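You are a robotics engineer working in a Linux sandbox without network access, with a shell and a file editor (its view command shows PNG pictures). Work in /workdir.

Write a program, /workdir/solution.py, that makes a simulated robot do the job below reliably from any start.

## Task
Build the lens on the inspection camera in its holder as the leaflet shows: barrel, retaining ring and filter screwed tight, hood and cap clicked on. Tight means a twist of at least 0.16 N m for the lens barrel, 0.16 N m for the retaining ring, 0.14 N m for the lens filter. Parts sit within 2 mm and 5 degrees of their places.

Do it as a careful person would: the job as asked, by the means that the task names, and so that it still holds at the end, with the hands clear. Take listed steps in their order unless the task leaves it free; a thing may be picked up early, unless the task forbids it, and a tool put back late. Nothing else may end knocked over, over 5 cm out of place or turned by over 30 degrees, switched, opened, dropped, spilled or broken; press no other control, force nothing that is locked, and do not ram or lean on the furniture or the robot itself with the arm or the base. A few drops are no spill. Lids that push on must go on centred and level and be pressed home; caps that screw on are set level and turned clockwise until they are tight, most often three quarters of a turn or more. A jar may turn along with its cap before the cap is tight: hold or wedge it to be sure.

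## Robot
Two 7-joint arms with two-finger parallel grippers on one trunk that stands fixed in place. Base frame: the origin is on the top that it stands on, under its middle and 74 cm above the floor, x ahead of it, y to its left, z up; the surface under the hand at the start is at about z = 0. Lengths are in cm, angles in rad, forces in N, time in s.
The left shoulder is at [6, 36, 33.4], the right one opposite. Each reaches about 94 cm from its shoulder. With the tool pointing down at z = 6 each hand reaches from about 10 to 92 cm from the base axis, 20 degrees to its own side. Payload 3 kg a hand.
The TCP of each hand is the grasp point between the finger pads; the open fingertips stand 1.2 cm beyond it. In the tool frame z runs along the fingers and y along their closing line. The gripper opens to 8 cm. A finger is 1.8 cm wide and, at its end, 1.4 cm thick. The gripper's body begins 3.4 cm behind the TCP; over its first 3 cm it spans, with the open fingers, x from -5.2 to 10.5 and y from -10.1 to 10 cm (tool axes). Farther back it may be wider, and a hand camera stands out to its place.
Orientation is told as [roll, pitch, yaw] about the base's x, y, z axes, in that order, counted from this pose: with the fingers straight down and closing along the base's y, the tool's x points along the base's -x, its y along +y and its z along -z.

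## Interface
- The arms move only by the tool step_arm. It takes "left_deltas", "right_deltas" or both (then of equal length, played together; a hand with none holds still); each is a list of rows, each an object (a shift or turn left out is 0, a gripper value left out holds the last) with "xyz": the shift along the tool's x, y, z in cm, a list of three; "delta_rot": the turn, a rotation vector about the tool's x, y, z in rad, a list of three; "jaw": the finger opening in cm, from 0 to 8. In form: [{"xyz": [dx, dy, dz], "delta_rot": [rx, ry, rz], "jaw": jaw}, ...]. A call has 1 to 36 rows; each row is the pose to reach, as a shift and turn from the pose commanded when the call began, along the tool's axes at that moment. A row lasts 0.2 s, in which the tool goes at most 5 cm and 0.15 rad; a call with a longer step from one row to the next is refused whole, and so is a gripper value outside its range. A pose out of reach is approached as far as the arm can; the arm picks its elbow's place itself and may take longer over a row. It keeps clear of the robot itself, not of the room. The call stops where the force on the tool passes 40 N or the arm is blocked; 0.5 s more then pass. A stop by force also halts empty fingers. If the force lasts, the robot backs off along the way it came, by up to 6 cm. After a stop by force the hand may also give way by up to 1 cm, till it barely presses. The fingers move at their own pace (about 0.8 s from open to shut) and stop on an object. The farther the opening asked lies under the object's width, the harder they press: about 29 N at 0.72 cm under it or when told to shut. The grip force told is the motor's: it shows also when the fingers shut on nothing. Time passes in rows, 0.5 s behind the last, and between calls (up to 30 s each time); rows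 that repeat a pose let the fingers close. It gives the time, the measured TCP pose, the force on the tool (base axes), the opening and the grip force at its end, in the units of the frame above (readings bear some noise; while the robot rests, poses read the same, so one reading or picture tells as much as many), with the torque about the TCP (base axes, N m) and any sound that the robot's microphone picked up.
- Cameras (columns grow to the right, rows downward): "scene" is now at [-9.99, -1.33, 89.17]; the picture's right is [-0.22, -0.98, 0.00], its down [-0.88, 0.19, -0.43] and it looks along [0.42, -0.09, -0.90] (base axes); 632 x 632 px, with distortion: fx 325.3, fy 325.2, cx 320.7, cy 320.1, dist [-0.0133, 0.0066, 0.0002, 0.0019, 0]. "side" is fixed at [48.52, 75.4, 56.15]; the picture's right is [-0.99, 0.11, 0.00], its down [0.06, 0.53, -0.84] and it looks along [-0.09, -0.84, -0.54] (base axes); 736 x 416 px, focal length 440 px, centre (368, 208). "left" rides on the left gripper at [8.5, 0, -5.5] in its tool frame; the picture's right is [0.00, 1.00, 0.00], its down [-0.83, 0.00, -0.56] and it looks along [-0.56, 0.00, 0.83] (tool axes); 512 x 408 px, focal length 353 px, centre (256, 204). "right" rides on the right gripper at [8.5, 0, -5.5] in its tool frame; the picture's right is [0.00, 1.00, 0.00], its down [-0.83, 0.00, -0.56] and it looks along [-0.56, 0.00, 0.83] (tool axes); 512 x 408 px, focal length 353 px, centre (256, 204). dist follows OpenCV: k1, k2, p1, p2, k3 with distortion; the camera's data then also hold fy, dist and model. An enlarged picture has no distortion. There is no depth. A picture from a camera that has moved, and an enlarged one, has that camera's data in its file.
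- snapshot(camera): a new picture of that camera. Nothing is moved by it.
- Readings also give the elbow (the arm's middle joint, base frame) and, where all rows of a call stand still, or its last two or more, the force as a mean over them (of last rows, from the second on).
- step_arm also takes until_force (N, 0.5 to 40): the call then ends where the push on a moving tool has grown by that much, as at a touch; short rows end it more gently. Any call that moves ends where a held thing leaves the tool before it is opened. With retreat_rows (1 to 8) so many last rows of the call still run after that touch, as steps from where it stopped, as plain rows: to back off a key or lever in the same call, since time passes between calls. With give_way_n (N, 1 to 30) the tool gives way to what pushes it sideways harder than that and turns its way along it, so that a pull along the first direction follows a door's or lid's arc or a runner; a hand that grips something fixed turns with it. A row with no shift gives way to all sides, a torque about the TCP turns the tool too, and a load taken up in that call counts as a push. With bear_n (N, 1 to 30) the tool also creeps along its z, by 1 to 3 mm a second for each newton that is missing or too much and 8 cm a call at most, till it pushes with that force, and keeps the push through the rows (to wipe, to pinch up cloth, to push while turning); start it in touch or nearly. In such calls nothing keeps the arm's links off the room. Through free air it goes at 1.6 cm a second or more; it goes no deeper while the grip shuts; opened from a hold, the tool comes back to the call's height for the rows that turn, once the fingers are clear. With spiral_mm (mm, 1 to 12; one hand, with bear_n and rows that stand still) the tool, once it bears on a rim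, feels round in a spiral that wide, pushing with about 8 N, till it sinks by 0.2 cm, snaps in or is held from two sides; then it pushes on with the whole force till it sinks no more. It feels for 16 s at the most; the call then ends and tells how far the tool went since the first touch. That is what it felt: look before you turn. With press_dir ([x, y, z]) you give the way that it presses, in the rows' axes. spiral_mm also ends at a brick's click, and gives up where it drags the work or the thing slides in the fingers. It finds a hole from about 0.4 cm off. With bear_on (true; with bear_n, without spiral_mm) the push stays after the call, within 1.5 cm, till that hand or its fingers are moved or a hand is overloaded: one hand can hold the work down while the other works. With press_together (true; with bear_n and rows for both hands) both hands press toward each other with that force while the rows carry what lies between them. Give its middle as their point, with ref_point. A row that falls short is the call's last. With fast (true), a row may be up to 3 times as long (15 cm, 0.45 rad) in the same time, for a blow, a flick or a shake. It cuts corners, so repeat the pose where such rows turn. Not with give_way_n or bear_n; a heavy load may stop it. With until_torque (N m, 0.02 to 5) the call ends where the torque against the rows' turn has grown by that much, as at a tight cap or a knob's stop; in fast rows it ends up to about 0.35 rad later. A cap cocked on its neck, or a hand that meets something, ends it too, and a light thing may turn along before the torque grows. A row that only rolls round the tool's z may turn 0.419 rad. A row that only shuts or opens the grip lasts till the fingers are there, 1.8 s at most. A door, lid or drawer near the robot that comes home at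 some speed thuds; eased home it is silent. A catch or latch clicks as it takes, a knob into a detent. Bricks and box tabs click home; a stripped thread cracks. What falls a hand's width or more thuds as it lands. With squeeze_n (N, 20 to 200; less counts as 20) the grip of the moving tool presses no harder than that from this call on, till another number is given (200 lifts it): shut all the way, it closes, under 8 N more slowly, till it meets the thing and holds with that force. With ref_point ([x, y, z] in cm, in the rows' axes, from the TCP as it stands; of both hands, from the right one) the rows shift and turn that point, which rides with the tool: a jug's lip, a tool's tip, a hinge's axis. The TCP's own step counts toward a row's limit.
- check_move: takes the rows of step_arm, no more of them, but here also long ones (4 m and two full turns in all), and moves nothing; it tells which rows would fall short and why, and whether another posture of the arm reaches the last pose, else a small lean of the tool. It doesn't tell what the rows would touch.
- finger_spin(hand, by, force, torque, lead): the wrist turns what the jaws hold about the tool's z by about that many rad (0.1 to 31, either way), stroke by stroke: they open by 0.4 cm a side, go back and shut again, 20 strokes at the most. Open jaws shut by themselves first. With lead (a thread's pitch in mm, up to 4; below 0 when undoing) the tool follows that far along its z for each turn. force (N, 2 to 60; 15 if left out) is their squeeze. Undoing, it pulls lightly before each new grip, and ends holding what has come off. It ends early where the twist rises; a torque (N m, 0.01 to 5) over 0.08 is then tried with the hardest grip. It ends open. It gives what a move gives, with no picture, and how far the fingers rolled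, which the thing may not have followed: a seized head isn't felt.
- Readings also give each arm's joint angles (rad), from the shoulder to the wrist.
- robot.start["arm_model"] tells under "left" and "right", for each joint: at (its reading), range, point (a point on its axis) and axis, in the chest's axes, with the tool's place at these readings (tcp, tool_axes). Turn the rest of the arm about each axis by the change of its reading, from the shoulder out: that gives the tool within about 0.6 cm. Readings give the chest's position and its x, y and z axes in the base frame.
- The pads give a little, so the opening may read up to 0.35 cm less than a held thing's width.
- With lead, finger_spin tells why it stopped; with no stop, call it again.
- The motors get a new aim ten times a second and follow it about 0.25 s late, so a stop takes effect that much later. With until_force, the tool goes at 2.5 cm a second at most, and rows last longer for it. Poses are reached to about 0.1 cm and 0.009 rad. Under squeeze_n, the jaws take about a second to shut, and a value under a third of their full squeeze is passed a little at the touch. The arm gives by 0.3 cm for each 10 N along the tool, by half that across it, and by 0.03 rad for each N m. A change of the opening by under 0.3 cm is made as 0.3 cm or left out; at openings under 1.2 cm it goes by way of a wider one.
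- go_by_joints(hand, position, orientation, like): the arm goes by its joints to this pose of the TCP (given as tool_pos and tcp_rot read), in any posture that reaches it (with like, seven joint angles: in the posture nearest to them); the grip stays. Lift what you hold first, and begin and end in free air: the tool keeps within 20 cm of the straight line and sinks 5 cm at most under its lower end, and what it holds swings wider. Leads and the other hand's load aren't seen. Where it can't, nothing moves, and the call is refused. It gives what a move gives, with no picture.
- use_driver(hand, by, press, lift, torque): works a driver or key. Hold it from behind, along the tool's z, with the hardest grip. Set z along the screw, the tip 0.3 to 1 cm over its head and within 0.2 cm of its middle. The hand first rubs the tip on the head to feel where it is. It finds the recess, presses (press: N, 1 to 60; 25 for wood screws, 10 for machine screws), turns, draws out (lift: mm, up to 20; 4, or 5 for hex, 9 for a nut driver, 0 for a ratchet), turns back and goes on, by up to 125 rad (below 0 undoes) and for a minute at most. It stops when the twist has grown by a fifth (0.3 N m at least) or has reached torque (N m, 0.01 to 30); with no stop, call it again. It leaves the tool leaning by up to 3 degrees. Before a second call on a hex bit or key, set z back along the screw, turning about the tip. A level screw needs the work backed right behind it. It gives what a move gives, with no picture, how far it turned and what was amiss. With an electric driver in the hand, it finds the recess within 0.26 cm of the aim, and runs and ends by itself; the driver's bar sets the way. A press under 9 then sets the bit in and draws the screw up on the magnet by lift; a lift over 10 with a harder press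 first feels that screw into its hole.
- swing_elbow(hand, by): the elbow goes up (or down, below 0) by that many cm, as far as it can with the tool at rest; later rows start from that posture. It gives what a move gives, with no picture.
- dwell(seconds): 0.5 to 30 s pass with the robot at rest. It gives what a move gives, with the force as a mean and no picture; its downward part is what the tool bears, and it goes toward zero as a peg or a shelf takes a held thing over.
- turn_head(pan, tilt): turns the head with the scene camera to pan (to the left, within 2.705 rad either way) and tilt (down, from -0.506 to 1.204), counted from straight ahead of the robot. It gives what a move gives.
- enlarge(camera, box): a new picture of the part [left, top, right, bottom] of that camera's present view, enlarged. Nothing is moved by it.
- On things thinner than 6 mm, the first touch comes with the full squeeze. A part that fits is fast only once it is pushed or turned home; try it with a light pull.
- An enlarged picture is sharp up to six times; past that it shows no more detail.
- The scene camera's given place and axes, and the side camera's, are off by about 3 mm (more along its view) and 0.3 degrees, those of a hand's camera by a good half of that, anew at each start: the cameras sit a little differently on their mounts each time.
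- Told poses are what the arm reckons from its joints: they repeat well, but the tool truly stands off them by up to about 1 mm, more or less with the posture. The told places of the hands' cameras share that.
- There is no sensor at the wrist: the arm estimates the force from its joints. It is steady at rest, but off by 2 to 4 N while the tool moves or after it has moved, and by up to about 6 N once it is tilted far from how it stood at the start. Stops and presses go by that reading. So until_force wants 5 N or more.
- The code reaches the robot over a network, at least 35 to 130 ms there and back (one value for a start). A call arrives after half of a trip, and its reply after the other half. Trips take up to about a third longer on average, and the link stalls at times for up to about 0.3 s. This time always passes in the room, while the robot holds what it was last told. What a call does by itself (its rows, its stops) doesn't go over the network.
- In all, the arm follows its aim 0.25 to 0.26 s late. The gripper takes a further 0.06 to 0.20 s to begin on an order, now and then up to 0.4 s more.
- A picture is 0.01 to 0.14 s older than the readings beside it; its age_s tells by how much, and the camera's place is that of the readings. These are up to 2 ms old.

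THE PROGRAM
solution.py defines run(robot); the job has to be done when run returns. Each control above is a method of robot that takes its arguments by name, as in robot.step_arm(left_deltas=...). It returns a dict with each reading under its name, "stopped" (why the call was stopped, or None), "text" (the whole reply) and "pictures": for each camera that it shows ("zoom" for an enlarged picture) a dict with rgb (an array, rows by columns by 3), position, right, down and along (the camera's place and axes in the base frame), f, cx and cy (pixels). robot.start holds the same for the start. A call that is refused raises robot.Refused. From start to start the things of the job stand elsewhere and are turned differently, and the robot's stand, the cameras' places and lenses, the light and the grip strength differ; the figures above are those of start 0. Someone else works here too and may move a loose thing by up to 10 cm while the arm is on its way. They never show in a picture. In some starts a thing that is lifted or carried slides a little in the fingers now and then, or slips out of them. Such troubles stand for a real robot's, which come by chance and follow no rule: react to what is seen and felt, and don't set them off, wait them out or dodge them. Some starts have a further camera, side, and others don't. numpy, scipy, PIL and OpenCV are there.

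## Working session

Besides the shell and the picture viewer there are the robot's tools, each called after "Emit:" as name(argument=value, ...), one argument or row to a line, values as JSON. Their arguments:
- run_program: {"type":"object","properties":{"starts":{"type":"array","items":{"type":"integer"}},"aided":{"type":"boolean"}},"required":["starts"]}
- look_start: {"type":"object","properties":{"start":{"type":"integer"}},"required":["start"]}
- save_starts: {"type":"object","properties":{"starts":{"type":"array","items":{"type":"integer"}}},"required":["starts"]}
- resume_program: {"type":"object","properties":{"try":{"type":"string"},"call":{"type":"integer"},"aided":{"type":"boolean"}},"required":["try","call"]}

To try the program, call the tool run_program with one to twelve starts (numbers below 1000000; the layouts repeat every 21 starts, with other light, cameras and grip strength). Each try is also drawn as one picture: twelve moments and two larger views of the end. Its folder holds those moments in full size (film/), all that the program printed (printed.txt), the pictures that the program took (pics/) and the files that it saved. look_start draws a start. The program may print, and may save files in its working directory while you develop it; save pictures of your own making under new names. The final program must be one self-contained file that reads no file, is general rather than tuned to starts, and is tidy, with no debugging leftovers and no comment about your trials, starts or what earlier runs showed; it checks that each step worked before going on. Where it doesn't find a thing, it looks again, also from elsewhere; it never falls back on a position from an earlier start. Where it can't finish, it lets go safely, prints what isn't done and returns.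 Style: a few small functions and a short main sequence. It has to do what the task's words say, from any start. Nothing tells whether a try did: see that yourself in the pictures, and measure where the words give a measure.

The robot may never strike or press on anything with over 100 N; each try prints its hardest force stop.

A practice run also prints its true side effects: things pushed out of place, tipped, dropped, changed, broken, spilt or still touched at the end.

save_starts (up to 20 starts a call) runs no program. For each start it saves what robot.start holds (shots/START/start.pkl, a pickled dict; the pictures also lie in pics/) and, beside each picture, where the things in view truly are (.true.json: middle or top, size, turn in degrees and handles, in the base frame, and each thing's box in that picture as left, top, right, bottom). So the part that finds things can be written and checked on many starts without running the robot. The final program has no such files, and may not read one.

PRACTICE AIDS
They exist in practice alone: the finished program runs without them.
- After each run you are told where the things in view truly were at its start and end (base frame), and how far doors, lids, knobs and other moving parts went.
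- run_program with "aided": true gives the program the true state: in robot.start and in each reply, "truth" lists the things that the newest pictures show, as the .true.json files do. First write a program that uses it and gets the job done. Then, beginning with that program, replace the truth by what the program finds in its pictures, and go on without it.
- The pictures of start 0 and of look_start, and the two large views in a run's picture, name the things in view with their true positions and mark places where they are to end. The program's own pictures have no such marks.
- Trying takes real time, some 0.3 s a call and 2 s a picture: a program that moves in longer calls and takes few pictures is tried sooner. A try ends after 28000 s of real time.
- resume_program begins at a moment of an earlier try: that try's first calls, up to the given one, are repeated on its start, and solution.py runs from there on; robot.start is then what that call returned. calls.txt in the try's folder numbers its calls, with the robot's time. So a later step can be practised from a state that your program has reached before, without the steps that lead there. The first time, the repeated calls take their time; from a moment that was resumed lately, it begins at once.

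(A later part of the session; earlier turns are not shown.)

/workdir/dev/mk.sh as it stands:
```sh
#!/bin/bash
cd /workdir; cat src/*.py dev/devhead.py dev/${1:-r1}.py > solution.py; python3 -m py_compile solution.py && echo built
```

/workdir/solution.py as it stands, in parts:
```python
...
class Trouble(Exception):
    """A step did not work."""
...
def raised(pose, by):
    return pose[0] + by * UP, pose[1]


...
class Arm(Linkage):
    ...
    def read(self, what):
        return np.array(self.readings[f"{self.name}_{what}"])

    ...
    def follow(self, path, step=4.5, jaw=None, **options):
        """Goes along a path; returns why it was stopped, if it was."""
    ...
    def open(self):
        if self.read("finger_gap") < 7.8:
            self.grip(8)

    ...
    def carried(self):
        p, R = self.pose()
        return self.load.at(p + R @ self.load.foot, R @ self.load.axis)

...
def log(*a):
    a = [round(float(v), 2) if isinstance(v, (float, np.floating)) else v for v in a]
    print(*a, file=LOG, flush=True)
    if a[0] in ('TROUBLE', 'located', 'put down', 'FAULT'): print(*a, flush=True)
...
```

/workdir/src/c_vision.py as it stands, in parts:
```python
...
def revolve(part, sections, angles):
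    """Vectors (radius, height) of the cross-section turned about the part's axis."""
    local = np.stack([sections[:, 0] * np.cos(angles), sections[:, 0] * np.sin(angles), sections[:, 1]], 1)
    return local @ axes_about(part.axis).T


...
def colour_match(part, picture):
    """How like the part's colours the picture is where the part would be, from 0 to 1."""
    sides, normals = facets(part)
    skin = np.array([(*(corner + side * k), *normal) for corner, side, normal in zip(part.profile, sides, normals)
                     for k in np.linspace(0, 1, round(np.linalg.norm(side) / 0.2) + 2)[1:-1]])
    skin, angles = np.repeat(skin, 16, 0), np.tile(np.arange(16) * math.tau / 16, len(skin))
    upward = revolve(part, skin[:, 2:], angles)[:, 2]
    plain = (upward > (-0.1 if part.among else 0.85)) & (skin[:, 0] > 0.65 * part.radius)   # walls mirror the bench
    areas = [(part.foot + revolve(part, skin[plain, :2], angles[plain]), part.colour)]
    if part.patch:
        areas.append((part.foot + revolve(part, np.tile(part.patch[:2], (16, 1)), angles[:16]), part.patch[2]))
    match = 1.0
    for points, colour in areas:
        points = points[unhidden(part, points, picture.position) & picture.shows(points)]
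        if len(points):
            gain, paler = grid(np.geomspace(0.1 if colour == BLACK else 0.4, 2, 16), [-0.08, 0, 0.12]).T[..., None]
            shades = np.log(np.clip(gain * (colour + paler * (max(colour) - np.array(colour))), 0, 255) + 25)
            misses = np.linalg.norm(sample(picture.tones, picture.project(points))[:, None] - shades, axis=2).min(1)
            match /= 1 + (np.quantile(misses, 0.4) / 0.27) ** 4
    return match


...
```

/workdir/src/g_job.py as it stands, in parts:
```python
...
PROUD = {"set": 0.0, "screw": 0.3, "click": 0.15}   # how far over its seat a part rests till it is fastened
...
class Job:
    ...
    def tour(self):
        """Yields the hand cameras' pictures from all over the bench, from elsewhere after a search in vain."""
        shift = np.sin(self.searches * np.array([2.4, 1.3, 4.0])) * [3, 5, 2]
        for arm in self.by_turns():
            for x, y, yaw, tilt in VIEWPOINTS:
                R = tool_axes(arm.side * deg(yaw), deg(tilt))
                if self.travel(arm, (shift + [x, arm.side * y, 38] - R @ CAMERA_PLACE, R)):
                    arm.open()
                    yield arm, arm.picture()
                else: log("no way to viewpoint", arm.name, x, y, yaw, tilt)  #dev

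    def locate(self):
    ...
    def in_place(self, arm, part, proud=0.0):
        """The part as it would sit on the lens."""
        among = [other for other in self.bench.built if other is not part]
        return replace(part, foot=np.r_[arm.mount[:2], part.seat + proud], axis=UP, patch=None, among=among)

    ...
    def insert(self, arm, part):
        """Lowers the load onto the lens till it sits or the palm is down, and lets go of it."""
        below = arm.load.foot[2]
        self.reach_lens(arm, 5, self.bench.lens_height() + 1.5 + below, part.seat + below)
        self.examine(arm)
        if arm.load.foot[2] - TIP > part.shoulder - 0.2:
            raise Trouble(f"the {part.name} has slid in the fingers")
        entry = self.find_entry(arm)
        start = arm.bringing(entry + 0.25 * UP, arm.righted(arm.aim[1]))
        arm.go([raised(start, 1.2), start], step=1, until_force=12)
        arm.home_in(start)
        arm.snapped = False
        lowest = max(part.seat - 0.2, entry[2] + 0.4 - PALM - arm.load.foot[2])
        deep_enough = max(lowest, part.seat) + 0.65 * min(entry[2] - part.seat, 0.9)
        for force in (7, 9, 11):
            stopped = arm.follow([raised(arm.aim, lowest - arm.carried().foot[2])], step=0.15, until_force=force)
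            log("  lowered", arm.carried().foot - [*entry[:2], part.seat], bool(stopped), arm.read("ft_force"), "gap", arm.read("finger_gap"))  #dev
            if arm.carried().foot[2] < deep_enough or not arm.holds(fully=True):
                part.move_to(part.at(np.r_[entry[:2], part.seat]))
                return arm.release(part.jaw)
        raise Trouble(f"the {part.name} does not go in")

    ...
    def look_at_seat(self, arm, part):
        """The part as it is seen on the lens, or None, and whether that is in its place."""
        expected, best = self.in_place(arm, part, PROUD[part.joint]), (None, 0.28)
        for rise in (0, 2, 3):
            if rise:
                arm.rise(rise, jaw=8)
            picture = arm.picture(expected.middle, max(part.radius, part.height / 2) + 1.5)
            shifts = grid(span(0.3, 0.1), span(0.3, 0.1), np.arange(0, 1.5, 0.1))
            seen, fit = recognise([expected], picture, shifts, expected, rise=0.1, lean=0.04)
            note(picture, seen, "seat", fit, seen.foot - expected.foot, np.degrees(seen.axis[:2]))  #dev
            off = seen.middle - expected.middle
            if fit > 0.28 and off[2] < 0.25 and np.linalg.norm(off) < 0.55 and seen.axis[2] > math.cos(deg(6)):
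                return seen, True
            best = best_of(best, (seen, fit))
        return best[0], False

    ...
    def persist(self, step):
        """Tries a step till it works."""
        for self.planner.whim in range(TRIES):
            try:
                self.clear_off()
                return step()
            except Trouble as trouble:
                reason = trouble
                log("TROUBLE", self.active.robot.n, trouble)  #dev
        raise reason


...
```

```bash
cd /workdir && python3 - <<'EOF'
def sub(f,a,b):
    s=open(f).read(); assert s.count(a)==1,(f,a,s.count(a)); open(f,'w').write(s.replace(a,b))
sub('src/c_vision.py','''    upward = revolve(part, skin[:, 2:], angles)[:, 2]
    plain = (upward > (-0.1 if part.among else 0.85)) & (skin[:, 0] > 0.65 * part.radius)   # walls mirror the bench
''','''    walls = part.ends_alike and part.among      # shiny walls mirror the bench, but a ring's top mirrors the barrel
    plain = (revolve(part, skin[:, 2:], angles)[:, 2] > (-0.1 if walls else 0.85)) & (skin[:, 0] > 0.65 * part.radius)
''')
sub('src/g_job.py','''        expected, best = self.in_place(arm, part, PROUD[part.joint]), (None, 0.28)
''','''        needed = 0.52 if part.ends_alike and self.planner.whim < 2 else 0.28    # the bare barrel looks a little like a ring
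        expected, best = self.in_place(arm, part, PROUD[part.joint]), (None, needed)
''')
sub('src/g_job.py','''if fit > 0.28 and off[2] < 0.25 and''','''if fit > needed and off[2] < 0.25 and''')
sub('src/g_job.py','''            except Trouble as trouble:
                reason = trouble
                log("TROUBLE", self.active.robot.n, trouble)  #dev
        raise reason
''','''            except (Trouble, ValueError) as trouble:        # a fit to a useless picture ends in the latter
                reason = str(trouble)
                log("TROUBLE", self.active.robot.n, repr(trouble), *([] if isinstance(trouble, Trouble) else [__import__('traceback').format_exc()]))  #dev
        raise Trouble(reason)
''')
sub('src/g_job.py','''                else: log("no way to viewpoint", arm.name, x, y, yaw, tilt)  #dev
''','''                else: log("no way to viewpoint", arm.name, x, y, yaw, tilt)  #dev
''')
sub('src/g_job.py','''            stopped = arm.follow([raised(arm.aim, lowest - arm.carried().foot[2])], step=0.15, until_force=force)
            log("  lowered", arm.carried().foot - [*entry[:2], part.seat], bool(stopped), arm.read''','''            arm.follow([raised(arm.aim, lowest - arm.carried().foot[2])], step=0.15, until_force=force)
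            log("  lowered", arm.carried().foot - [*entry[:2], part.seat], arm.read''')
EOF
cat > dev/final.sh <<'EOF'
#!/bin/bash
cd /workdir; cat src/*.py | grep -v '#dev$' | python3 -c "
import sys,re
s=sys.stdin.read(); s=re.sub(r'\n{4,}','\n\n\n',s); open('solution.py','w').write(s)"
python3 -m py_compile solution.py && echo built; wc -l solution.py; awk 'length>130' solution.py | wc -l; python3 -m pyflakes solution.py 2>/dev/null
EOF
chmod +x dev/final.sh; dev/final.sh; grep -n -E "log\(|note\(|#dev|pickle|open\(" solution.py; cat runs/042_start27/log.txt | grep -n -B12 -A6 "out of reach" | cut -c1-200;  cat runs/042_start25/log.txt | grep -n -B12 -A6 "out of reach" | cut -c1-200
```

```text
built
1531 solution.py
3
219:        return cv2.GaussianBlur(np.log(self.rgb.astype(np.float32) + 25), (0, 0), 0.7)
345:            shades = np.log(np.clip(gain * (colour + paler * (max(colour) - np.array(colour))), 0, 255) + 25)
893:    def open(self):
1222:                    arm.open()
1305:        arm.open()
52-  down [-0.01 -0.02  0.01]
53-  gap 3.32 23.7
54-  [29] held aperture stop 0.71 [-0.02  0.06  0.01] [ 0.26 -0.19 -0.  ] | free 0.73 [-0.03  0.05  0.02] [ 0.4  -0.09 -0.  ] gap 3.32 | true [34.0, 3.4] [9.7, 11.0] 0 seen [33.99  3.5 ] 9.7
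55-  [30] top second lens cell 0.74 [-0.    0.03 -0.  ] | true [30.8, 7.2] [6.6, 8.2] 0 seen [30.77  7.28] 6.6
56-  lowered [-0.    0.02 -0.07] False [ 0.8 -0.7  2.9] gap 3.32
57-  [31] seat aperture stop 0.66 [-0.02 -0.05  0.03] [-0.51  0.71] | true [30.8, 7.2] [7.8, 9.1] 0 seen [30.75  7.21] 7.83
58-STATE 4 call 304 clock 304.8
59-take third lens cell left twist -0.69 z [ 0.  0. -1.] jaw 4.8 awkward 0.0 [10.43  9.57  1.8 ]
60-  [32] inspect third lens cell 0.7 [0.04 0.08 0.  ] [0. 0. 1.] | true [10.5, 9.6] [0.0, 1.4] 0 seen [10.47  9.65] 0.0
61-  [33] inspect third lens cell 0.7 [-0.04 -0.05  0.  ] [0. 0. 1.] | true [10.5, 9.6] [0.0, 1.4] 0 seen [10.43  9.6 ] 0.0
62-  down [-0.04  0.01 -0.02]
63-  gap 3.28 23.9
64:TROUBLE 347 the lens is out of reach
65-  [34] held third lens cell 0.73 [ 0.07  0.02 -0.01] [ 0.36 -0.07 -0.  ] | free 0.74 [ 0.07  0.02 -0.01] [ 0.32 -0.09 -0.  ] gap 3.28 | true [10.5, 9.6] [4.6, 6.0] 1 seen [10.49  9.63] 4.6
66-  refused [32.35  6.64 13.68] [ 1.46  0.07 -0.89  2.68 -1.81 -0.16  1.3 ]
67-  refused [49.38 37.73 16.33] [ 0.31 -0.06 -0.45  2.74 -0.9   0.2   0.65]
68-  [35] held third lens cell 0.78 [ 0.02 -0.05 -0.01] [ 0.22 -0.16  0.  ] | free 0.79 [ 0.02 -0.05 -0.02] [ 0.17 -0.2   0.  ] gap 3.28 | true [34.0, 22.0] [2.7, 4.2] 0 seen [33.99 22.02] 2.76
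69-put down -0.0 [-0. -0. -1.] [34.1  21.99  2.67] axis [0. 0. 1.] fall 0
70-   ! 364 step_arm stopped in row 8 (left hand): touch
225-   ! 930 step_arm stopped in row 7 (right hand): touch
226-  lowered [0.08 0.01 0.18] True [-1.8  1.2  0. ] gap 4.6
227-  [97] seat lens filter 0.73 [ 0.01 -0.04 -0.09] [0.61 0.72] | true [30.8, -2.8] [13.3, 14.7] 0 seen [30.81 -2.88] 13.35
228-  spin 13.0 6 [ 0.02 -0.05 -0.23] [ 1.2 -0.8]
229-   ! 937 finger_spin the twist at the wrist rose to the torque asked for
230-  spin 5.86 4 [0.04 0.02 0.  ] [-0.4 -0.1]
231-STATE 13 call 937 clock 1712.6
232-take lens hood right twist 0.42 z [ 0.  0. -1.] jaw 6.8 awkward 0.0 [21.33 -4.28  2.6 ]
233-  [98] inspect lens hood 0.65 [0.12 0.15 0.  ] [0. 0. 1.] | true [21.4, -4.1] [0.0, 2.6] 0 seen [21.46 -4.12] 0.0
234-  [99] inspect lens hood 0.66 [-0.  0.  0.] [0. 0. 1.] | true [21.4, -4.1] [0.0, 2.6] 0 seen [21.45 -4.12] 0.0
235-  down [-0.02 -0.02  0.01]
236-  gap 5.28 21.6
237:TROUBLE 973 the lens is out of reach
238-  [100] held lens hood 0.6 [-0.04  0.01  0.05] [ 0.3  -0.29  0.  ] | free 0.61 [-0.01  0.01 -0.05] [1.19 0.02 0.01] gap 5.28 | true [21.4, -4.1] [4.5, 7.1] 0 seen [21.47 -4.08] 4.48
239-  refused [ 31.94 -20.03   5.45] [ 0.21  0.4   0.47  2.48  2.6  -0.36 -2.53]
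240-  [101] held lens hood 0.59 [ 0.04  0.01 -0.01] [-0.07  0.02 -0.  ] | free 0.64 [ 0.04  0.01 -0.01] [-0.08 -0.14  0.  ] gap 5.28 | true [32.0, -20.0] [2.8, 5.5] 0 seen [ 32.01 -20.05] 2.8
241-put down -0.0 [-0.   -0.01 -1.  ] [ 31.98 -20.02   3.44] axis [0. 0. 1.] fall 0
242-   ! 989 step_arm stopped in row 8 (right hand): touch
243-  set [-0.02 -0.09  0.  ]
```

Emit:
run_program(
  starts=[28,29],
)

```text
start 28: the program ran to its end; ended at 1165 s after 766 calls; force stops 0; side effects: none; picture: runs/043_start28/film.png
truly, at the start (base frame, cm): rear lens cell middle [19.7, 27.7, 0.7], turned -43.0 degrees; short spacer middle [42.0, 0.8, 0.6], turned -67.0 degrees; second lens cell middle [39.4, 23.0, 1.6], turned 85.0 degrees; aperture stop middle [44.1, 39.2, 0.7], turned 152.0 degrees; third lens cell middle [34.9, 16.6, 1.5], turned 36.0 degrees; long spacer middle [27.9, 43.5, 0.9], turned 91.0 degrees; front lens cell middle [28.4, 9.7, 1.6], turned -26.0 degrees; iris ring middle [28.6, -28.9, 1.5], turned 25.0 degrees; scale ring middle [25.4, -47.3, 0.6], turned -106.0 degrees; focus ring middle [34.1, -39.7, 2.6], turned 74.0 degrees; lens barrel middle [38.7, -51.0, 2.2], turned 20.0 degrees; retaining ring middle [19.9, -2.1, 1.0], turned -26.0 degrees; lens filter middle [15.4, -26.1, 0.7], turned -124.0 degrees; lens hood middle [37.8, -19.8, 2.1], turned 27.0 degrees; dust cap middle [8.4, 9.4, 0.7], turned 70.0 degrees; leaflet middle [59.3, -12.8, 13.3], turned -96.0 degrees
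truly, at the end (base frame, cm): rear lens cell middle [30.8, -2.8, 5.5], turned 53.0 degrees; short spacer middle [30.7, -2.8, 6.4], turned -14.0 degrees; second lens cell middle [30.7, -2.8, 7.4], turned 27.0 degrees; aperture stop middle [30.7, -2.8, 8.4], turned 84.0 degrees; third lens cell middle [30.7, -2.8, 9.4], turned 6.0 degrees; long spacer middle [30.7, -2.8, 10.6], turned 13.0 degrees; front lens cell middle [30.7, -2.8, 11.9], turned -24.0 degrees; iris ring middle [30.7, -2.8, 6.0], turned 59.0 degrees; scale ring middle [30.7, -2.8, 7.3], turned 36.0 degrees; focus ring middle [30.8, -2.8, 9.7], turned 137.0 degrees; lens barrel middle [30.8, -2.8, 8.5], turned -162.0 degrees; retaining ring middle [30.8, -2.8, 12.7], turned -13.0 degrees; lens filter middle [30.8, -2.8, 13.8], turned -63.0 degrees; lens hood middle [30.8, -2.8, 15.4], turned 58.0 degrees; dust cap middle [30.8, -2.8, 16.9], turned 142.0 degrees; leaflet middle [59.3, -12.8, 13.3], turned -96.0 degrees

start 29: the program ran to its end; ended at 1224 s after 759 calls; force stops 1, the hardest at 40 N; side effects: none; picture: runs/043_start29/film.png
truly, at the start (base frame, cm): rear lens cell middle [48.5, 10.7, 0.7], turned 26.0 degrees; short spacer middle [9.6, 2.1, 0.6], turned 16.0 degrees; second lens cell middle [28.9, 4.3, 1.6], turned 25.0 degrees; aperture stop middle [34.7, 34.6, 0.7], turned 60.0 degrees; third lens cell middle [9.4, 14.1, 0.7], turned 44.0 degrees; long spacer middle [36.3, 16.3, 1.7], turned -67.0 degrees; front lens cell middle [24.5, 13.1, 1.6], turned 75.0 degrees; iris ring middle [31.3, -34.7, 1.5], turned 35.0 degrees; scale ring middle [31.3, -52.7, 1.4], turned -87.0 degrees; focus ring middle [40.5, -46.7, 2.6], turned -42.0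 degrees; lens barrel middle [14.7, -47.5, 2.2], turned 90.0 degrees; retaining ring middle [20.2, -10.0, 1.0], turned 85.0 degrees; lens filter middle [33.2, -43.7, 1.5], turned -87.0 degrees; lens hood middle [40.9, -31.7, 2.1], turned -136.0 degrees; dust cap middle [36.2, 0.4, 1.5], turned -90.0 degrees; kit tray middle [34.8, -40.7, 0.9], turned -87.0 degrees
truly, at the end (base frame, cm): rear lens cell middle [30.8, -12.8, 5.5], turned -8.0 degrees; short spacer middle [30.7, -12.8, 6.4], turned 144.0 degrees; second lens cell middle [30.8, -12.8, 7.4], turned 11.0 degrees; aperture stop middle [30.8, -12.8, 8.4], turned -4.0 degrees; third lens cell middle [30.8, -12.8, 9.4], turned 90.0 degrees; long spacer middle [30.8, -12.9, 10.6], turned -102.0 degrees; front lens cell middle [30.8, -12.9, 11.9], turned 119.0 degrees; iris ring middle [30.8, -12.8, 6.0], turned 75.0 degrees; scale ring middle [30.8, -12.8, 7.3], turned 5.0 degrees; focus ring middle [30.8, -12.8, 9.7], turned 19.0 degrees; lens barrel middle [30.8, -12.8, 8.5], turned -108.0 degrees; retaining ring middle [30.8, -12.8, 12.7], turned 79.0 degrees; lens filter middle [30.8, -12.8, 13.8], turned -28.0 degrees; lens hood middle [30.8, -12.8, 15.4], turned -103.0 degrees; dust cap middle [30.8, -12.8, 16.9], turned -97.0 degrees; leaflet middle [60.1, -16.6, 13.3], turned -91.0 degrees
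```

```bash
cd /workdir && cp solution.py old/final_v1.py && cat runs/043_start2*/printed.txt; grep -n -i -E "stop" runs/043_start29/calls.txt | cut -c1-220 | head -60; head -5 runs/043_start29/calls.txt | cut -c1-200
```

```text
1 0.1 s check_move
2 2.1 s go_by_joints
3 2.2 s check_move
4 3.7 s go_by_joints
5 3.8 s check_move
```

View /workdir/runs/043_start29/film.png

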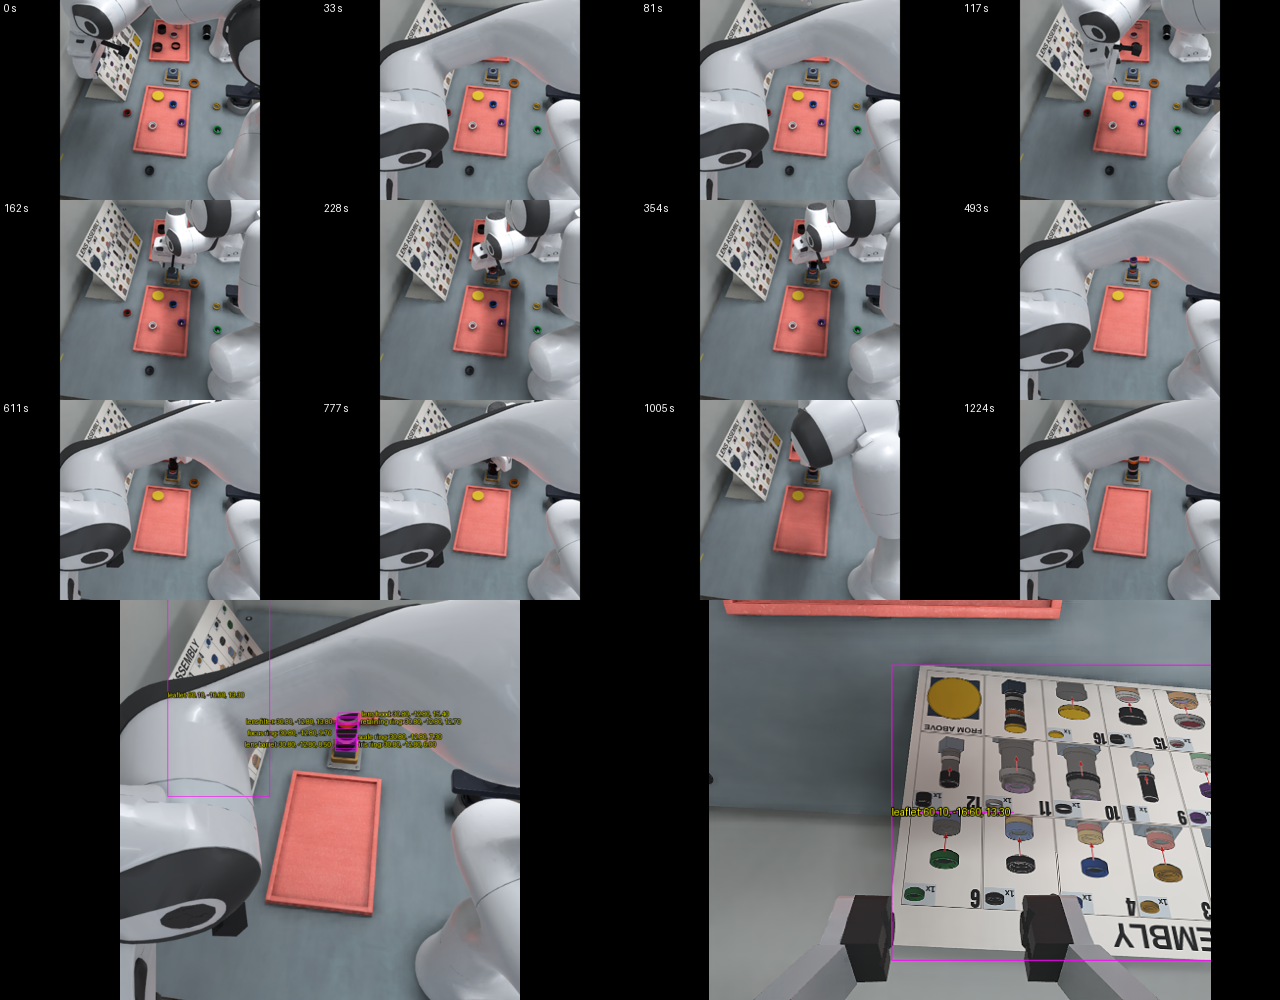

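```bash
cd /workdir && tail -75 runs/043_start29/calls.txt | awk '{printf "%s ", $0; if (NR%4==0) print ""}'; echo; echo; tail -75 runs/043_start28/calls.txt | awk '{printf "%s ", $0; if (NR%4==0) print ""}'; echo; grep -h -B1 "press" runs/042*/log.txt | cut -c1-170
```

```text
679 1049.5 s step_arm 680 1049.7 s enlarge 681 1050.8 s step_arm 682 1104.8 s finger_spin 
683 1106.2 s step_arm 684 1144.5 s finger_spin 685 1145.8 s step_arm 686 1147.1 s check_move 
687 1147.3 s check_move 688 1147.4 s check_move 689 1149.3 s go_by_joints 690 1150.4 s go_by_joints 
691 1150.6 s check_move 692 1151.6 s step_arm 693 1151.7 s enlarge 694 1152.9 s step_arm 
695 1153.0 s enlarge 696 1155.0 s step_arm 697 1156.8 s step_arm 698 1157.8 s step_arm 
699 1158.0 s check_move 700 1158.1 s check_move 701 1158.2 s check_move 702 1160.4 s go_by_joints 
703 1161.3 s go_by_joints 704 1161.5 s check_move 705 1161.6 s enlarge 706 1165.6 s enlarge 
707 1169.0 s step_arm 708 1171.3 s step_arm 709 1172.3 s step_arm 710 1173.2 s step_arm 
711 1173.3 s enlarge 712 1174.6 s step_arm 713 1175.9 s step_arm 714 1176.7 s step_arm 
715 1181.8 s step_arm 716 1182.9 s step_arm 717 1183.9 s step_arm 718 1184.8 s check_move 
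719 1184.9 s check_move 720 1185.0 s check_move 721 1187.1 s go_by_joints 722 1188.1 s go_by_joints 
723 1188.2 s check_move 724 1189.4 s step_arm 725 1189.6 s enlarge 726 1191.3 s step_arm 
727 1191.4 s enlarge 728 1193.2 s step_arm 729 1194.8 s step_arm 730 1195.8 s step_arm 
731 1196.0 s check_move 732 1196.1 s check_move 733 1196.2 s check_move 734 1197.7 s go_by_joints 
735 1199.1 s go_by_joints 736 1199.2 s check_move 737 1199.3 s enlarge 738 1202.2 s enlarge 
739 1205.6 s step_arm 740 1206.5 s step_arm 741 1207.3 s step_arm 742 1209.3 s step_arm 
743 1210.3 s step_arm 744 1211.2 s step_arm 745 1211.3 s enlarge 746 1212.6 s step_arm 
747 1213.8 s step_arm 748 1214.7 s step_arm 749 1219.7 s step_arm 750 1220.7 s step_arm 
751 1221.8 s step_arm 752 1221.9 s check_move 753 1224.0 s go_by_joints 

677 1072.6 s enlarge 678 1073.7 s step_arm 679 1073.8 s enlarge 680 1075.8 s step_arm 
681 1077.3 s step_arm 682 1078.3 s step_arm 683 1078.3 s check_move 684 1078.4 s check_move 
685 1078.5 s check_move 686 1080.1 s go_by_joints 687 1081.6 s go_by_joints 688 1081.7 s check_move 
689 1081.8 s enlarge 690 1085.6 s enlarge 691 1088.9 s step_arm 692 1089.7 s step_arm 
693 1090.5 s step_arm 694 1092.4 s step_arm 695 1093.4 s step_arm 696 1094.1 s step_arm 
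697 1094.2 s enlarge 698 1095.4 s step_arm 699 1097.2 s step_arm 700 1098.0 s step_arm 
701 1102.9 s step_arm 702 1103.8 s step_arm 703 1104.8 s step_arm 704 1105.3 s check_move 
705 1107.5 s go_by_joints 706 1107.6 s check_move 707 1107.6 s check_move 708 1107.7 s check_move 
709 1108.6 s check_move 710 1108.7 s check_move 711 1108.7 s check_move 712 1110.6 s go_by_joints 
713 1113.0 s go_by_joints 714 1115.3 s go_by_joints 715 1117.9 s go_by_joints 716 1118.0 s check_move 
717 1118.9 s step_arm 718 1119.0 s enlarge 719 1120.0 s step_arm 720 1120.1 s enlarge 
721 1121.8 s step_arm 722 1123.4 s step_arm 723 1124.3 s step_arm 724 1124.4 s check_move 
725 1124.5 s check_move 726 1124.5 s check_move 727 1126.7 s go_by_joints 728 1128.3 s go_by_joints 
729 1129.9 s go_by_joints 730 1132.3 s go_by_joints 731 1134.5 s go_by_joints 732 1136.7 s go_by_joints 
733 1139.0 s go_by_joints 734 1139.8 s go_by_joints 735 1139.9 s check_move 736 1139.9 s enlarge 
737 1142.9 s enlarge 738 1146.3 s step_arm 739 1148.3 s step_arm 740 1149.3 s step_arm 
741 1150.1 s step_arm 742 1150.1 s enlarge 743 1151.3 s step_arm 744 1153.1 s step_arm 
745 1153.8 s step_arm 746 1159.3 s step_arm 747 1160.2 s step_arm 748 1161.2 s step_arm 
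749 1161.2 s check_move 750 1163.1 s go_by_joints 751 1165.0 s go_by_joints 
   ! 696 step_arm stopped in row 26 (right hand): touch
  press [0.08 0.04 0.02] [-1.8  1.4  1.4] True
--
   ! 732 step_arm stopped in row 24 (right hand): touch
  press [0.06 0.02 0.09] [-0.3  1.1  0.2] True
--
   ! 1119 step_arm stopped in row 23 (right hand): touch
  press [0.03 0.01 0.02] [-0.8  1.6  1.2] True
--
   ! 1176 step_arm stopped in row 23 (left hand): touch
  press [ 0.06 -0.03  0.12] [-0.1  0.9  1.3] True
--
   ! 832 step_arm stopped in row 25 (right hand): touch
  press [-0.    0.04  0.05] [-0.9  0.   1.8] True
--
   ! 896 step_arm stopped in row 22 (right hand): touch
  press [-0.    0.02  0.12] [-0.6  0.2  4. ] True
--
   ! 789 step_arm stopped in row 23 (left hand): touch
  press [ 0.05 -0.05 -0.02] [1.6 0.  3.1] True
--
   ! 824 step_arm stopped in row 24 (right hand): touch
  press [0.02 0.03 0.12] [1.3 3.7 1.2] True
```

```bash
cd /workdir && dev/mk.sh r1
```

```text
built
```

Emit:
run_program(
  starts=[29,30,31,32],
  aided=true,
)

```text
start 29: the program crashed; ended at 1055 s after 753 calls; force stops 0; side effects: none; picture: runs/044_start29/film.png
truly, at the start (base frame, cm): rear lens cell middle [48.5, 10.7, 0.7], turned 26.0 degrees; short spacer middle [9.6, 2.1, 0.6], turned 16.0 degrees; second lens cell middle [28.9, 4.3, 1.6], turned 25.0 degrees; aperture stop middle [34.7, 34.6, 0.7], turned 60.0 degrees; third lens cell middle [9.4, 14.1, 0.7], turned 44.0 degrees; long spacer middle [36.3, 16.3, 1.7], turned -67.0 degrees; front lens cell middle [24.5, 13.1, 1.6], turned 75.0 degrees; iris ring middle [31.3, -34.7, 1.5], turned 35.0 degrees; scale ring middle [31.3, -52.7, 1.4], turned -87.0 degrees; focus ring middle [40.5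, -46.7, 2.6], turned -42.0 degrees; lens barrel middle [14.7, -47.5, 2.2], turned 90.0 degrees; retaining ring middle [20.2, -10.0, 1.0], turned 85.0 degrees; lens filter middle [33.2, -43.7, 1.5], turned -87.0 degrees; lens hood middle [40.9, -31.7, 2.1], turned -136.0 degrees; dust cap middle [36.2, 0.4, 1.5], turned -90.0 degrees; kit tray middle [34.8, -40.7, 0.9], turned -87.0 degrees
truly, at the end (base frame, cm): rear lens cell middle [30.8, -12.9, 5.5], turned -7.0 degrees; short spacer middle [30.8, -12.9, 6.4], turned 116.0 degrees; second lens cell middle [30.8, -13.0, 7.4], turned 12.0 degrees; aperture stop middle [30.8, -12.9, 8.4], turned -3.0 degrees; third lens cell middle [30.8, -12.9, 9.4], turned 94.0 degrees; long spacer middle [30.8, -12.9, 10.6], turned -100.0 degrees; front lens cell middle [30.8, -12.9, 11.9], turned 119.0 degrees; iris ring middle [31.3, -34.7, 1.5], turned 35.0 degrees; scale ring middle [31.4, -52.7, 1.4], turned -87.0 degrees; focus ring middle [40.5, -46.7, 2.6], turned -42.0 degrees; lens barrel middle [6.7, -67.7, 2.2], turned -152.0 degrees; retaining ring middle [20.2, -10.0, 1.0], turned 85.0 degrees; lens filter middle [33.2, -43.6, 1.5], turned -87.0 degrees; lens hood middle [40.9, -31.7, 2.1], turned -135.0 degrees; dust cap middle [36.2, 0.4, 1.5], turned -90.0 degrees; kit tray middle [34.9, -40.7, 0.9], turned -87.0 degrees
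located 41 [] []
put down -1.06 [-0.28 -0.21 -0.94] [14.51  2.62  2.21] axis [0. 0. 1.] fall 0
TROUBLE 442 Trouble('the right arm was stopped: stopped (right hand): the held thing left the tool; the commanded pose is now the measured one')
located 29 ['lens barrel'] []
TROUBLE 534 Trouble('the lens barrel did not go home')
located 25 ['lens barrel'] []
TROUBLE 617 Trouble('the lens barrel did not go home')
located 31 [] [('lens barrel', array([  6.59, -67.83,   2.24]), array([-0.47,  0.88, -0.04]), np.float64(0.49))]
TROUBLE 714 Trouble("the right arm was stopped: stopped (right hand): the arm was blocked (arm near the robot's body); the commanded pose is now the measured one")
TROUBLE 718 Trouble("the right arm was stopped: stopped (right hand): the arm was blocked (arm near the robot's body); the commanded pose is now the measured one")
TROUBLE 722 Trouble("the right arm was stopped: stopped (right hand): the arm was blocked (arm near the robot's body); the commanded pose is now the measured one")
TROUBLE 726 Trouble("the right arm was stopped: stopped (right hand): the arm was blocked (arm near the robot's body); the commanded pose is now the measured one")
TROUBLE 730 Trouble("the right arm was stopped: stopped (right hand): the arm was blocked (arm near the robot's body); the commanded pose is now the measured one")
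GAVE UP the right arm was stopped: stopped (right hand): the arm was blocked (arm near the robot's body); the commanded pose is now the measured one
TROUBLE 731 Trouble('the right arm has no way out')
TROUBLE 732 Trouble('the right arm has no way out')
TROUBLE 733 Trouble('the right arm has no way out')
TROUBLE 734 Trouble('the right arm has no way out')
TROUBLE 735 Trouble('the right arm has no way out')
TROUBLE 736 Trouble('the right arm has no way out')
TROUBLE 737 Trouble('the right arm has no way out')
TROUBLE 738 Trouble('the right arm has no way out')
Traceback (most recent call last):
  File "solution.py", line 1614, in run
    job.persist(job.park)
    ~~~~~~~~~~~^^^^^^^^^^
  File "solution.py", line 1538, in persist
    raise Trouble(reason)
<run_path>.Trouble: the right arm has no way out

start 30: the program ran to its end; ended at 1340 s after 825 calls; force stops 0; side effects: none; picture: runs/044_start30/film.png
truly, at the start (base frame, cm): rear lens cell middle [46.4, 8.0, 0.7], turned 73.0 degrees; short spacer middle [44.9, 42.3, 1.4], turned -142.0 degrees; second lens cell middle [17.7, 42.2, 0.8], turned 56.0 degrees; aperture stop middle [28.3, 32.2, 1.5], turned -144.0 degrees; third lens cell middle [33.8, 42.4, 1.5], turned 74.0 degrees; long spacer middle [34.3, 17.3, 1.7], turned 56.0 degrees; front lens cell middle [47.6, 30.1, 0.8], turned -24.0 degrees; iris ring middle [19.0, -2.0, 0.7], turned 8.0 degrees; scale ring middle [27.8, -29.0, 1.4], turned -90.0 degrees; focus ring middle [36.2, -26.1, 2.6], turned 176.0 degrees; lens barrel middle [28.9, -40.8, 2.2], turned -19.0 degrees; retaining ring middle [13.0, -14.7, 1.0], turned 87.0 degrees; lens filter middle [47.2, -23.0, 0.7], turned -4.0 degrees; lens hood middle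 [37.8, -7.5, 2.1], turned -166.0 degrees; dust cap middle [18.5, 7.3, 0.7], turned 32.0 degrees; leaflet middle [60.9, 4.5, 13.3], turned -88.0 degrees
truly, at the end (base frame, cm): rear lens cell middle [30.8, 7.2, 5.5], turned 44.0 degrees; short spacer middle [30.8, 7.2, 6.4], turned 156.0 degrees; second lens cell middle [30.8, 7.2, 7.4], turned -80.0 degrees; aperture stop middle [30.8, 7.2, 8.4], turned 179.0 degrees; third lens cell middle [30.8, 7.1, 9.4], turned -22.0 degrees; long spacer middle [30.8, 7.2, 10.6], turned 110.0 degrees; front lens cell middle [30.8, 7.1, 11.9], turned -58.0 degrees; iris ring middle [30.8, 7.2, 6.0], turned -22.0 degrees; scale ring middle [30.8, 7.2, 7.3], turned -89.0 degrees; focus ring middle [30.8, 7.2, 9.7], turned -143.0 degrees; lens barrel middle [30.8, 7.2, 8.5], turned -41.0 degrees; retaining ring middle [30.8, 7.2, 12.7], turned 77.0 degrees; lens filter middle [30.8, 7.2, 13.8], turned 34.0 degrees; lens hood middle [30.8, 7.2, 15.4], turned -127.0 degrees; dust cap middle [30.8, 7.2, 16.9], turned 43.0 degrees; kit tray middle [35.1, 30.8, 0.9], turned -99.0 degrees
located 37 [] []
put down -0.0 [-0.  0. -1.] [53.92 42.    2.16] axis [ 0. -0.  1.] fall 0
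put down -1.03 [-0.71  0.23 -0.67] [28.42 55.87  1.95] axis [-0.  0.  1.] fall 0
TROUBLE 448 Trouble('the lens barrel is not where it was')
located 36 [] [('lens barrel', array([ 23.68, -39.47,   2.01]), array([ 0.97, -0.25, -0.05]), np.float64(0.4))]
put down 0.0 [-0.68 -0.57 -0.46] [ 30.02 -15.98   7.  ] axis [0. 0. 1.] fall 0
END calls 821 real 2004 cpu 362

start 31: the program ran to its end; ended at 2877 s after 2077 calls; force stops 0; side effects: none; picture: runs/044_start31/film.png
truly, at the start (base frame, cm): rear lens cell middle [32.2, 7.5, 1.5], turned -15.0 degrees; short spacer middle [26.2, 11.8, 1.4], turned -128.0 degrees; second lens cell middle [24.8, 25.3, 1.6], turned -122.0 degrees; aperture stop middle [5.8, 23.2, 0.7], turned 26.0 degrees; third lens cell middle [39.3, -5.6, 0.7], turned 148.0 degrees; long spacer middle [29.6, 18.2, 1.7], turned 116.0 degrees; front lens cell middle [19.6, 14.3, 0.8], turned -59.0 degrees; iris ring middle [18.1, -3.8, 0.7], turned 146.0 degrees; scale ring middle [37.3, -21.9, 1.4], turned 69.0 degrees; focus ring middle [36.6, -14.5, 2.6], turned 2.0 degrees; lens barrel middle [20.6, -48.3, 2.2], turned 22.0 degrees; retaining ring middle [25.7, -23.1, 1.8], turned 173.0 degrees; lens filter middle [28.9, -37.5, 1.5], turned -141.0 degrees; lens hood middle [16.2, -12.4, 1.3], turned -15.0 degrees; dust cap middle [48.5, 33.4, 0.7], turned -2.0 degrees; leaflet middle [55.1, 0.2, 13.3], turned -92.0 degrees
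truly, at the end (base frame, cm): rear lens cell middle [30.8, -2.9, 5.5], turned 19.0 degrees; short spacer middle [30.8, -2.9, 6.4], turned -154.0 degrees; second lens cell middle [30.8, -2.9, 7.4], turned -178.0 degrees; aperture stop middle [30.8, -2.9, 8.4], turned 109.0 degrees; third lens cell middle [30.8, -2.9, 9.4], turned -178.0 degrees; long spacer middle [30.8, -2.8, 10.6], turned 100.0 degrees; front lens cell middle [30.8, -2.8, 11.9], turned -4.0 degrees; iris ring middle [30.8, -2.9, 6.0], turned 138.0 degrees; scale ring middle [30.8, -2.8, 7.3], turned 152.0 degrees; focus ring middle [30.8, -2.8, 9.7], turned -2.0 degrees; lens barrel middle [30.8, -2.8, 8.5], turned 162.0 degrees; retaining ring middle [30.8, -2.8, 12.7], turned -145.0 degrees; lens filter middle [30.8, -2.8, 13.8], turned -90.0 degrees; lens hood middle [30.8, -2.8, 15.4], turned -25.0 degrees; dust cap middle [30.8, -2.8, 16.9], turned -59.0 degrees; kit tray middle [32.0, -27.3, 0.9], turned -90.0 degrees
located 40 [] []
put down -0.52 [-0.2   0.49 -0.85] [13.99 20.01  1.93] axis [ 0. -0.  1.] fall 0
TROUBLE 444 Trouble('the aperture stop is not where it was')
located 38 [] [('aperture stop', array([ 7.4 , 21.41,  0.65]), array([0., 0., 1.]), np.float64(0.59))]
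put down 1.55 [-0.3  -0.74 -0.61] [34.22 24.6   2.79] axis [-0. -0.  1.] fall 0
put down 1.05 [-0.09 -0.72 -0.69] [ 30.02 -53.83   6.47] axis [0. 0. 1.] fall 0
put down 0.52 [ 0.07 -0.15 -0.99] [ 32.01 -54.01   7.2 ] axis [-0.  0.  1.] fall 0
put down 0.52 [ 0.07 -0.15 -0.99] [ 32.03 -54.03   7.27] axis [-0. -0.  1.] fall 0
put down 0.52 [ 0.07 -0.15 -0.99] [ 32.05 -54.1    7.17] axis [-0.  0.  1.] fall 0
put down 0.52 [ 0.07 -0.15 -0.99] [ 32.   -54.04   7.17] axis [ 0. -0.  1.] fall 0
put down 0.52 [ 0.07 -0.15 -0.99] [ 32.01 -54.01   7.24] axis [-0. -0.  1.] fall 0
TROUBLE 1097 Trouble('the lens barrel cannot be taken from above')
put down 0.52 [ 0.07 -0.15 -0.99] [ 31.99 -54.01   7.16] axis [0. 0. 1.] fall 0
put down 0.52 [ 0.07 -0.15 -0.99] [ 32.   -54.07   7.23] axis [-0. -0.  1.] fall 0
put down 0.52 [ 0.07 -0.15 -0.99] [ 32.02 -54.07   7.16] axis [ 0. -0.  1.] fall 0
put down 0.52 [ 0.07 -0.15 -0.99] [ 32.04 -54.09   7.21] axis [-0.  0.  1.] fall 0
put down 0.52 [ 0.07 -0.15 -0.99] [ 32.01 -54.     7.13] axis [ 0. -0.  1.] fall 0
put down 0.52 [ 0.07 -0.15 -0.99] [ 31.98 -54.02   7.21] axis [ 0. -0.  1.] fall 0
TROUBLE 1631 Trouble('the lens barrel cannot be taken from above')
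put down 1.57 [ 0.05  0.34 -0.94] [ 50.01 -41.94   7.35] axis [-0. -0.  1.] fall 0
END calls 2030 real 3949 cpu 1503

start 32: the program ran to its end; ended at 1354 s after 886 calls; force stops 0; side effects: none; picture: runs/044_start32/film.png
truly, at the start (base frame, cm): rear lens cell middle [30.1, 39.6, 0.7], turned 176.0 degrees; short spacer middle [22.9, -4.9, 0.6], turned 171.0 degrees; second lens cell middle [24.6, 34.5, 1.6], turned 104.0 degrees; aperture stop middle [35.9, 19.6, 1.5], turned 56.0 degrees; third lens cell middle [39.1, 27.6, 1.5], turned -5.0 degrees; long spacer middle [5.0, 14.3, 0.9], turned -19.0 degrees; front lens cell middle [50.2, 32.1, 0.8], turned -10.0 degrees; iris ring middle [21.5, -24.6, 0.7], turned 153.0 degrees; scale ring middle [31.7, -44.8, 1.4], turned -133.0 degrees; focus ring middle [40.1, -17.7, 2.6], turned 161.0 degrees; lens barrel middle [39.9, -27.3, 3.0], turned -125.0 degrees; retaining ring middle [29.8, -23.9, 1.8], turned 173.0 degrees; lens filter middle [22.7, -37.4, 0.7], turned 50.0 degrees; lens hood middle [39.9, -3.8, 1.3], turned 103.0 degrees; dust cap middle [30.1, 11.0, 1.5], turned 116.0 degrees; leaflet middle [60.5, -10.5, 13.3], turned -91.0 degrees
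truly, at the end (base frame, cm): rear lens cell middle [30.8, -2.8, 5.5], turned 25.0 degrees; short spacer middle [30.9, -2.8, 6.4], turned -100.0 degrees; second lens cell middle [30.9, -2.8, 7.4], turned 14.0 degrees; aperture stop middle [30.9, -2.8, 8.4], turned 26.0 degrees; third lens cell middle [30.9, -2.8, 9.4], turned -65.0 degrees; long spacer middle [30.9, -2.8, 10.6], turned 43.0 degrees; front lens cell middle [30.8, -2.7, 11.9], turned -70.0 degrees; iris ring middle [30.8, -2.8, 6.0], turned 23.0 degrees; scale ring middle [30.9, -2.8, 7.3], turned -24.0 degrees; focus ring middle [30.8, -2.8, 9.7], turned -177.0 degrees; lens barrel middle [30.8, -2.8, 8.5], turned -70.0 degrees; retaining ring middle [30.8, -2.8, 12.7], turned -165.0 degrees; lens filter middle [30.8, -2.8, 13.8], turned -90.0 degrees; lens hood middle [30.8, -2.8, 15.4], turned -13.0 degrees; dust cap middle [30.8, -2.8, 16.9], turned 58.0 degrees; leaflet middle [60.5, -10.5, 13.3], turned -91.0 degrees
located 37 [] []
put down -0.0 [-0. -0. -1.] [33.88 43.97  2.2 ] axis [0. 0. 1.] fall 0
put down -1.05 [ 0.41  0.61 -0.68] [ 37.99 -38.07   6.98] axis [-0. -0.  1.] fall 0
put down -0.0 [ 0.17 -0.01 -0.98] [ 35.94 -38.02   2.38] axis [ 0. -0.  1.] fall 0
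TROUBLE 754 Trouble('the dust cap is not where it was')
located 36 [] [('dust cap', array([36.25, 18.33,  1.45]), array([0., 0., 1.]), np.float64(0.5))]
END calls 880 real 1999 cpu 322
```

```bash
cd /workdir && sed -n '/STATE 7/,$p' runs/044_start29/log.txt | cut -c1-230; sed -n '425,445p;705,740p' runs/044_start29/calls.txt | tr '\n' ';'
```

```text
STATE 7 call 420 clock 471.7
take lens barrel right twist -2.55 z [ 0.    0.26 -0.97] jaw 6.18 awkward 6.9 [ 14.8  -49.19   2.31]
  [51] inspect lens barrel 0.4 [-0.08  0.15  0.  ] [ 0.    1.   -0.04] | true [14.7, -47.5] [-0.3, 4.8] 93 seen [ 14.73 -47.45] 2.43
  [52] inspect lens barrel 0.48 [-0.02  0.    0.  ] [ 0.    1.   -0.04] | true [14.7, -47.5] [-0.3, 4.8] 93 seen [ 14.71 -47.44] 2.43
  down [-0.01 -0.03  0.04]
  gap 4.03 26.5
  [53] held lens barrel 0.61 [-0.02  0.    0.03] [ 0.11 -0.17  0.33] | free 0.61 [-0.02  0.    0.03] [ 0.11 -0.18  0.33] gap 4.03 | true [14.7, -47.4] [2.2, 7.3] 93 seen [ 14.69 -47.4 ] 4.94
   ! 442 go_by_joints stopped (right hand): the held thing left the tool; the commanded pose is now the measured one
TROUBLE 442 Trouble('the right arm was stopped: stopped (right hand): the held thing left the tool; the commanded pose is now the measured one')
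located 29 ['lens barrel'] []
  [54] seat lens barrel 0.06 [-0.35  0.27 -0.05] [ 0.03 -0.37] | true [6.7, -67.7] [-1.0, 5.5] 93 seen [ 30.31 -12.54] 4.65
  [55] seat lens barrel 0.02 [-0.31  0.06  0.21] [-0.03 -0.02] | true [6.7, -67.7] [-1.0, 5.5] 93 seen [ 30.34 -12.73] 4.91
  [56] seat lens barrel 0.0 [0. 0. 0.] [0. 0.] | true [6.7, -67.7] [-1.0, 5.5] 93 seen [ 30.65 -12.79] 4.7
TROUBLE 534 Trouble('the lens barrel did not go home')
located 25 ['lens barrel'] []
  [57] seat lens barrel 0.1 [ 0.47  0.31 -0.03] [-0.72 -0.45] | true [6.7, -67.7] [-1.0, 5.5] 93 seen [ 31.18 -12.55] 4.67
  [58] seat lens barrel 0.0 [0. 0. 0.] [0. 0.] | true [6.7, -67.7] [-1.0, 5.5] 93 seen [ 30.76 -12.82] 4.7
  [59] seat lens barrel 0.02 [-0.22  0.22  0.11] [-0.28  0.37] | true [6.7, -67.7] [-1.0, 5.5] 93 seen [ 30.52 -12.58] 4.81
TROUBLE 617 Trouble('the lens barrel did not go home')
located 31 [] [('lens barrel', array([  6.59, -67.83,   2.24]), array([-0.47,  0.88, -0.04]), np.float64(0.49))]
  refused [  5.52 -64.43   9.44] [-0.37 -0.15 -1.62  2.91 -2.    0.03  1.51]
  refused [  5.4  -63.1    9.45] [-0.04  0.02 -1.93  2.92 -1.95 -0.12  1.51]
  refused [  5.29 -63.47  10.59] [ 0.12  0.11 -2.08  2.92 -1.92 -0.2   1.51]
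  refused [  5.52 -64.43   9.44] [-0.37 -0.15 -1.62  2.91 -2.    0.03  1.51]
  refused [  5.4  -63.1    9.45] [-0.04  0.02 -1.93  2.92 -1.95 -0.12  1.51]
  refused [  5.29 -63.47  10.59] [ 0.12  0.11 -2.08  2.92 -1.92 -0.2   1.51]
   ! 714 go_by_joints stopped (right hand): the arm was blocked (arm near the robot's body); the commanded pose is now the measured one
TROUBLE 714 Trouble("the right arm was stopped: stopped (right hand): the arm was blocked (arm near the robot's body); the commanded pose is now the measured one")
   ! 718 go_by_joints stopped (right hand): the arm was blocked (arm near the robot's body); the commanded pose is now the measured one
TROUBLE 718 Trouble("the right arm was stopped: stopped (right hand): the arm was blocked (arm near the robot's body); the commanded pose is now the measured one")
   ! 722 go_by_joints stopped (right hand): the arm was blocked (arm near the robot's body); the commanded pose is now the measured one
TROUBLE 722 Trouble("the right arm was stopped: stopped (right hand): the arm was blocked (arm near the robot's body); the commanded pose is now the measured one")
   ! 726 go_by_joints stopped (right hand): the arm was blocked (arm near the robot's body); the commanded pose is now the measured one
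TROUBLE 726 Trouble("the right arm was stopped: stopped (right hand): the arm was blocked (arm near the robot's body); the commanded pose is now the measured one")
   ! 730 go_by_joints stopped (right hand): the arm was blocked (arm near the robot's body); the commanded pose is now the measured one
TROUBLE 730 Trouble("the right arm was stopped: stopped (right hand): the arm was blocked (arm near the robot's body); the commanded pose is now the measured one")
STATE end call 730 clock 1019.4
TROUBLE 731 Trouble('the right arm has no way out')
TROUBLE 732 Trouble('the right arm has no way out')
TROUBLE 733 Trouble('the right arm has no way out')
TROUBLE 734 Trouble('the right arm has no way out')
TROUBLE 735 Trouble('the right arm has no way out')
TROUBLE 736 Trouble('the right arm has no way out')
TROUBLE 737 Trouble('the right arm has no way out')
TROUBLE 738 Trouble('the right arm has no way out')
425 477.0 s go_by_joints;426 479.4 s go_by_joints;427 481.9 s go_by_joints;428 484.3 s go_by_joints;429 484.5 s check_move;430 485.7 s step_arm;431 485.8 s enlarge;432 487.4 s step_arm;433 487.5 s enlarge;434 490.7 s step_arm;435 492.4 s step_arm;436 493.5 s step_arm;437 493.6 s enlarge;438 504.0 s check_move;439 504.1 s check_move;440 504.3 s check_move;441 510.7 s go_by_joints;442 512.8 s go_by_joints;443 513.8 s step_arm;444 513.9 s check_move;445 516.5 s go_by_joints;705 995.9 s check_move;706 996.1 s check_move;707 996.2 s check_move;708 998.2 s go_by_joints;709 1000.8 s go_by_joints;710 1003.5 s go_by_joints;711 1004.5 s check_move;712 1004.7 s check_move;713 1004.8 s check_move;714 1006.5 s go_by_joints;715 1008.1 s check_move;716 1008.2 s check_move;717 1008.3 s check_move;718 1009.7 s go_by_joints;719 1011.6 s check_move;720 1011.7 s check_move;721 1011.9 s check_move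;722 1013.3 s go_by_joints;723 1015.1 s check_move;724 1015.2 s check_move;725 1015.3 s check_move;726 1016.3 s go_by_joints;727 1018.1 s check_move;728 1018.2 s check_move;729 1018.4 s check_move;730 1019.4 s go_by_joints;731 1019.6 s check_move;732 1024.8 s check_move;733 1029.9 s check_move;734 1035.5 s check_move;735 1040.7 s check_move;736 1045.8 s check_move;737 1050.2 s check_move;738 1055.2 s check_move;
```

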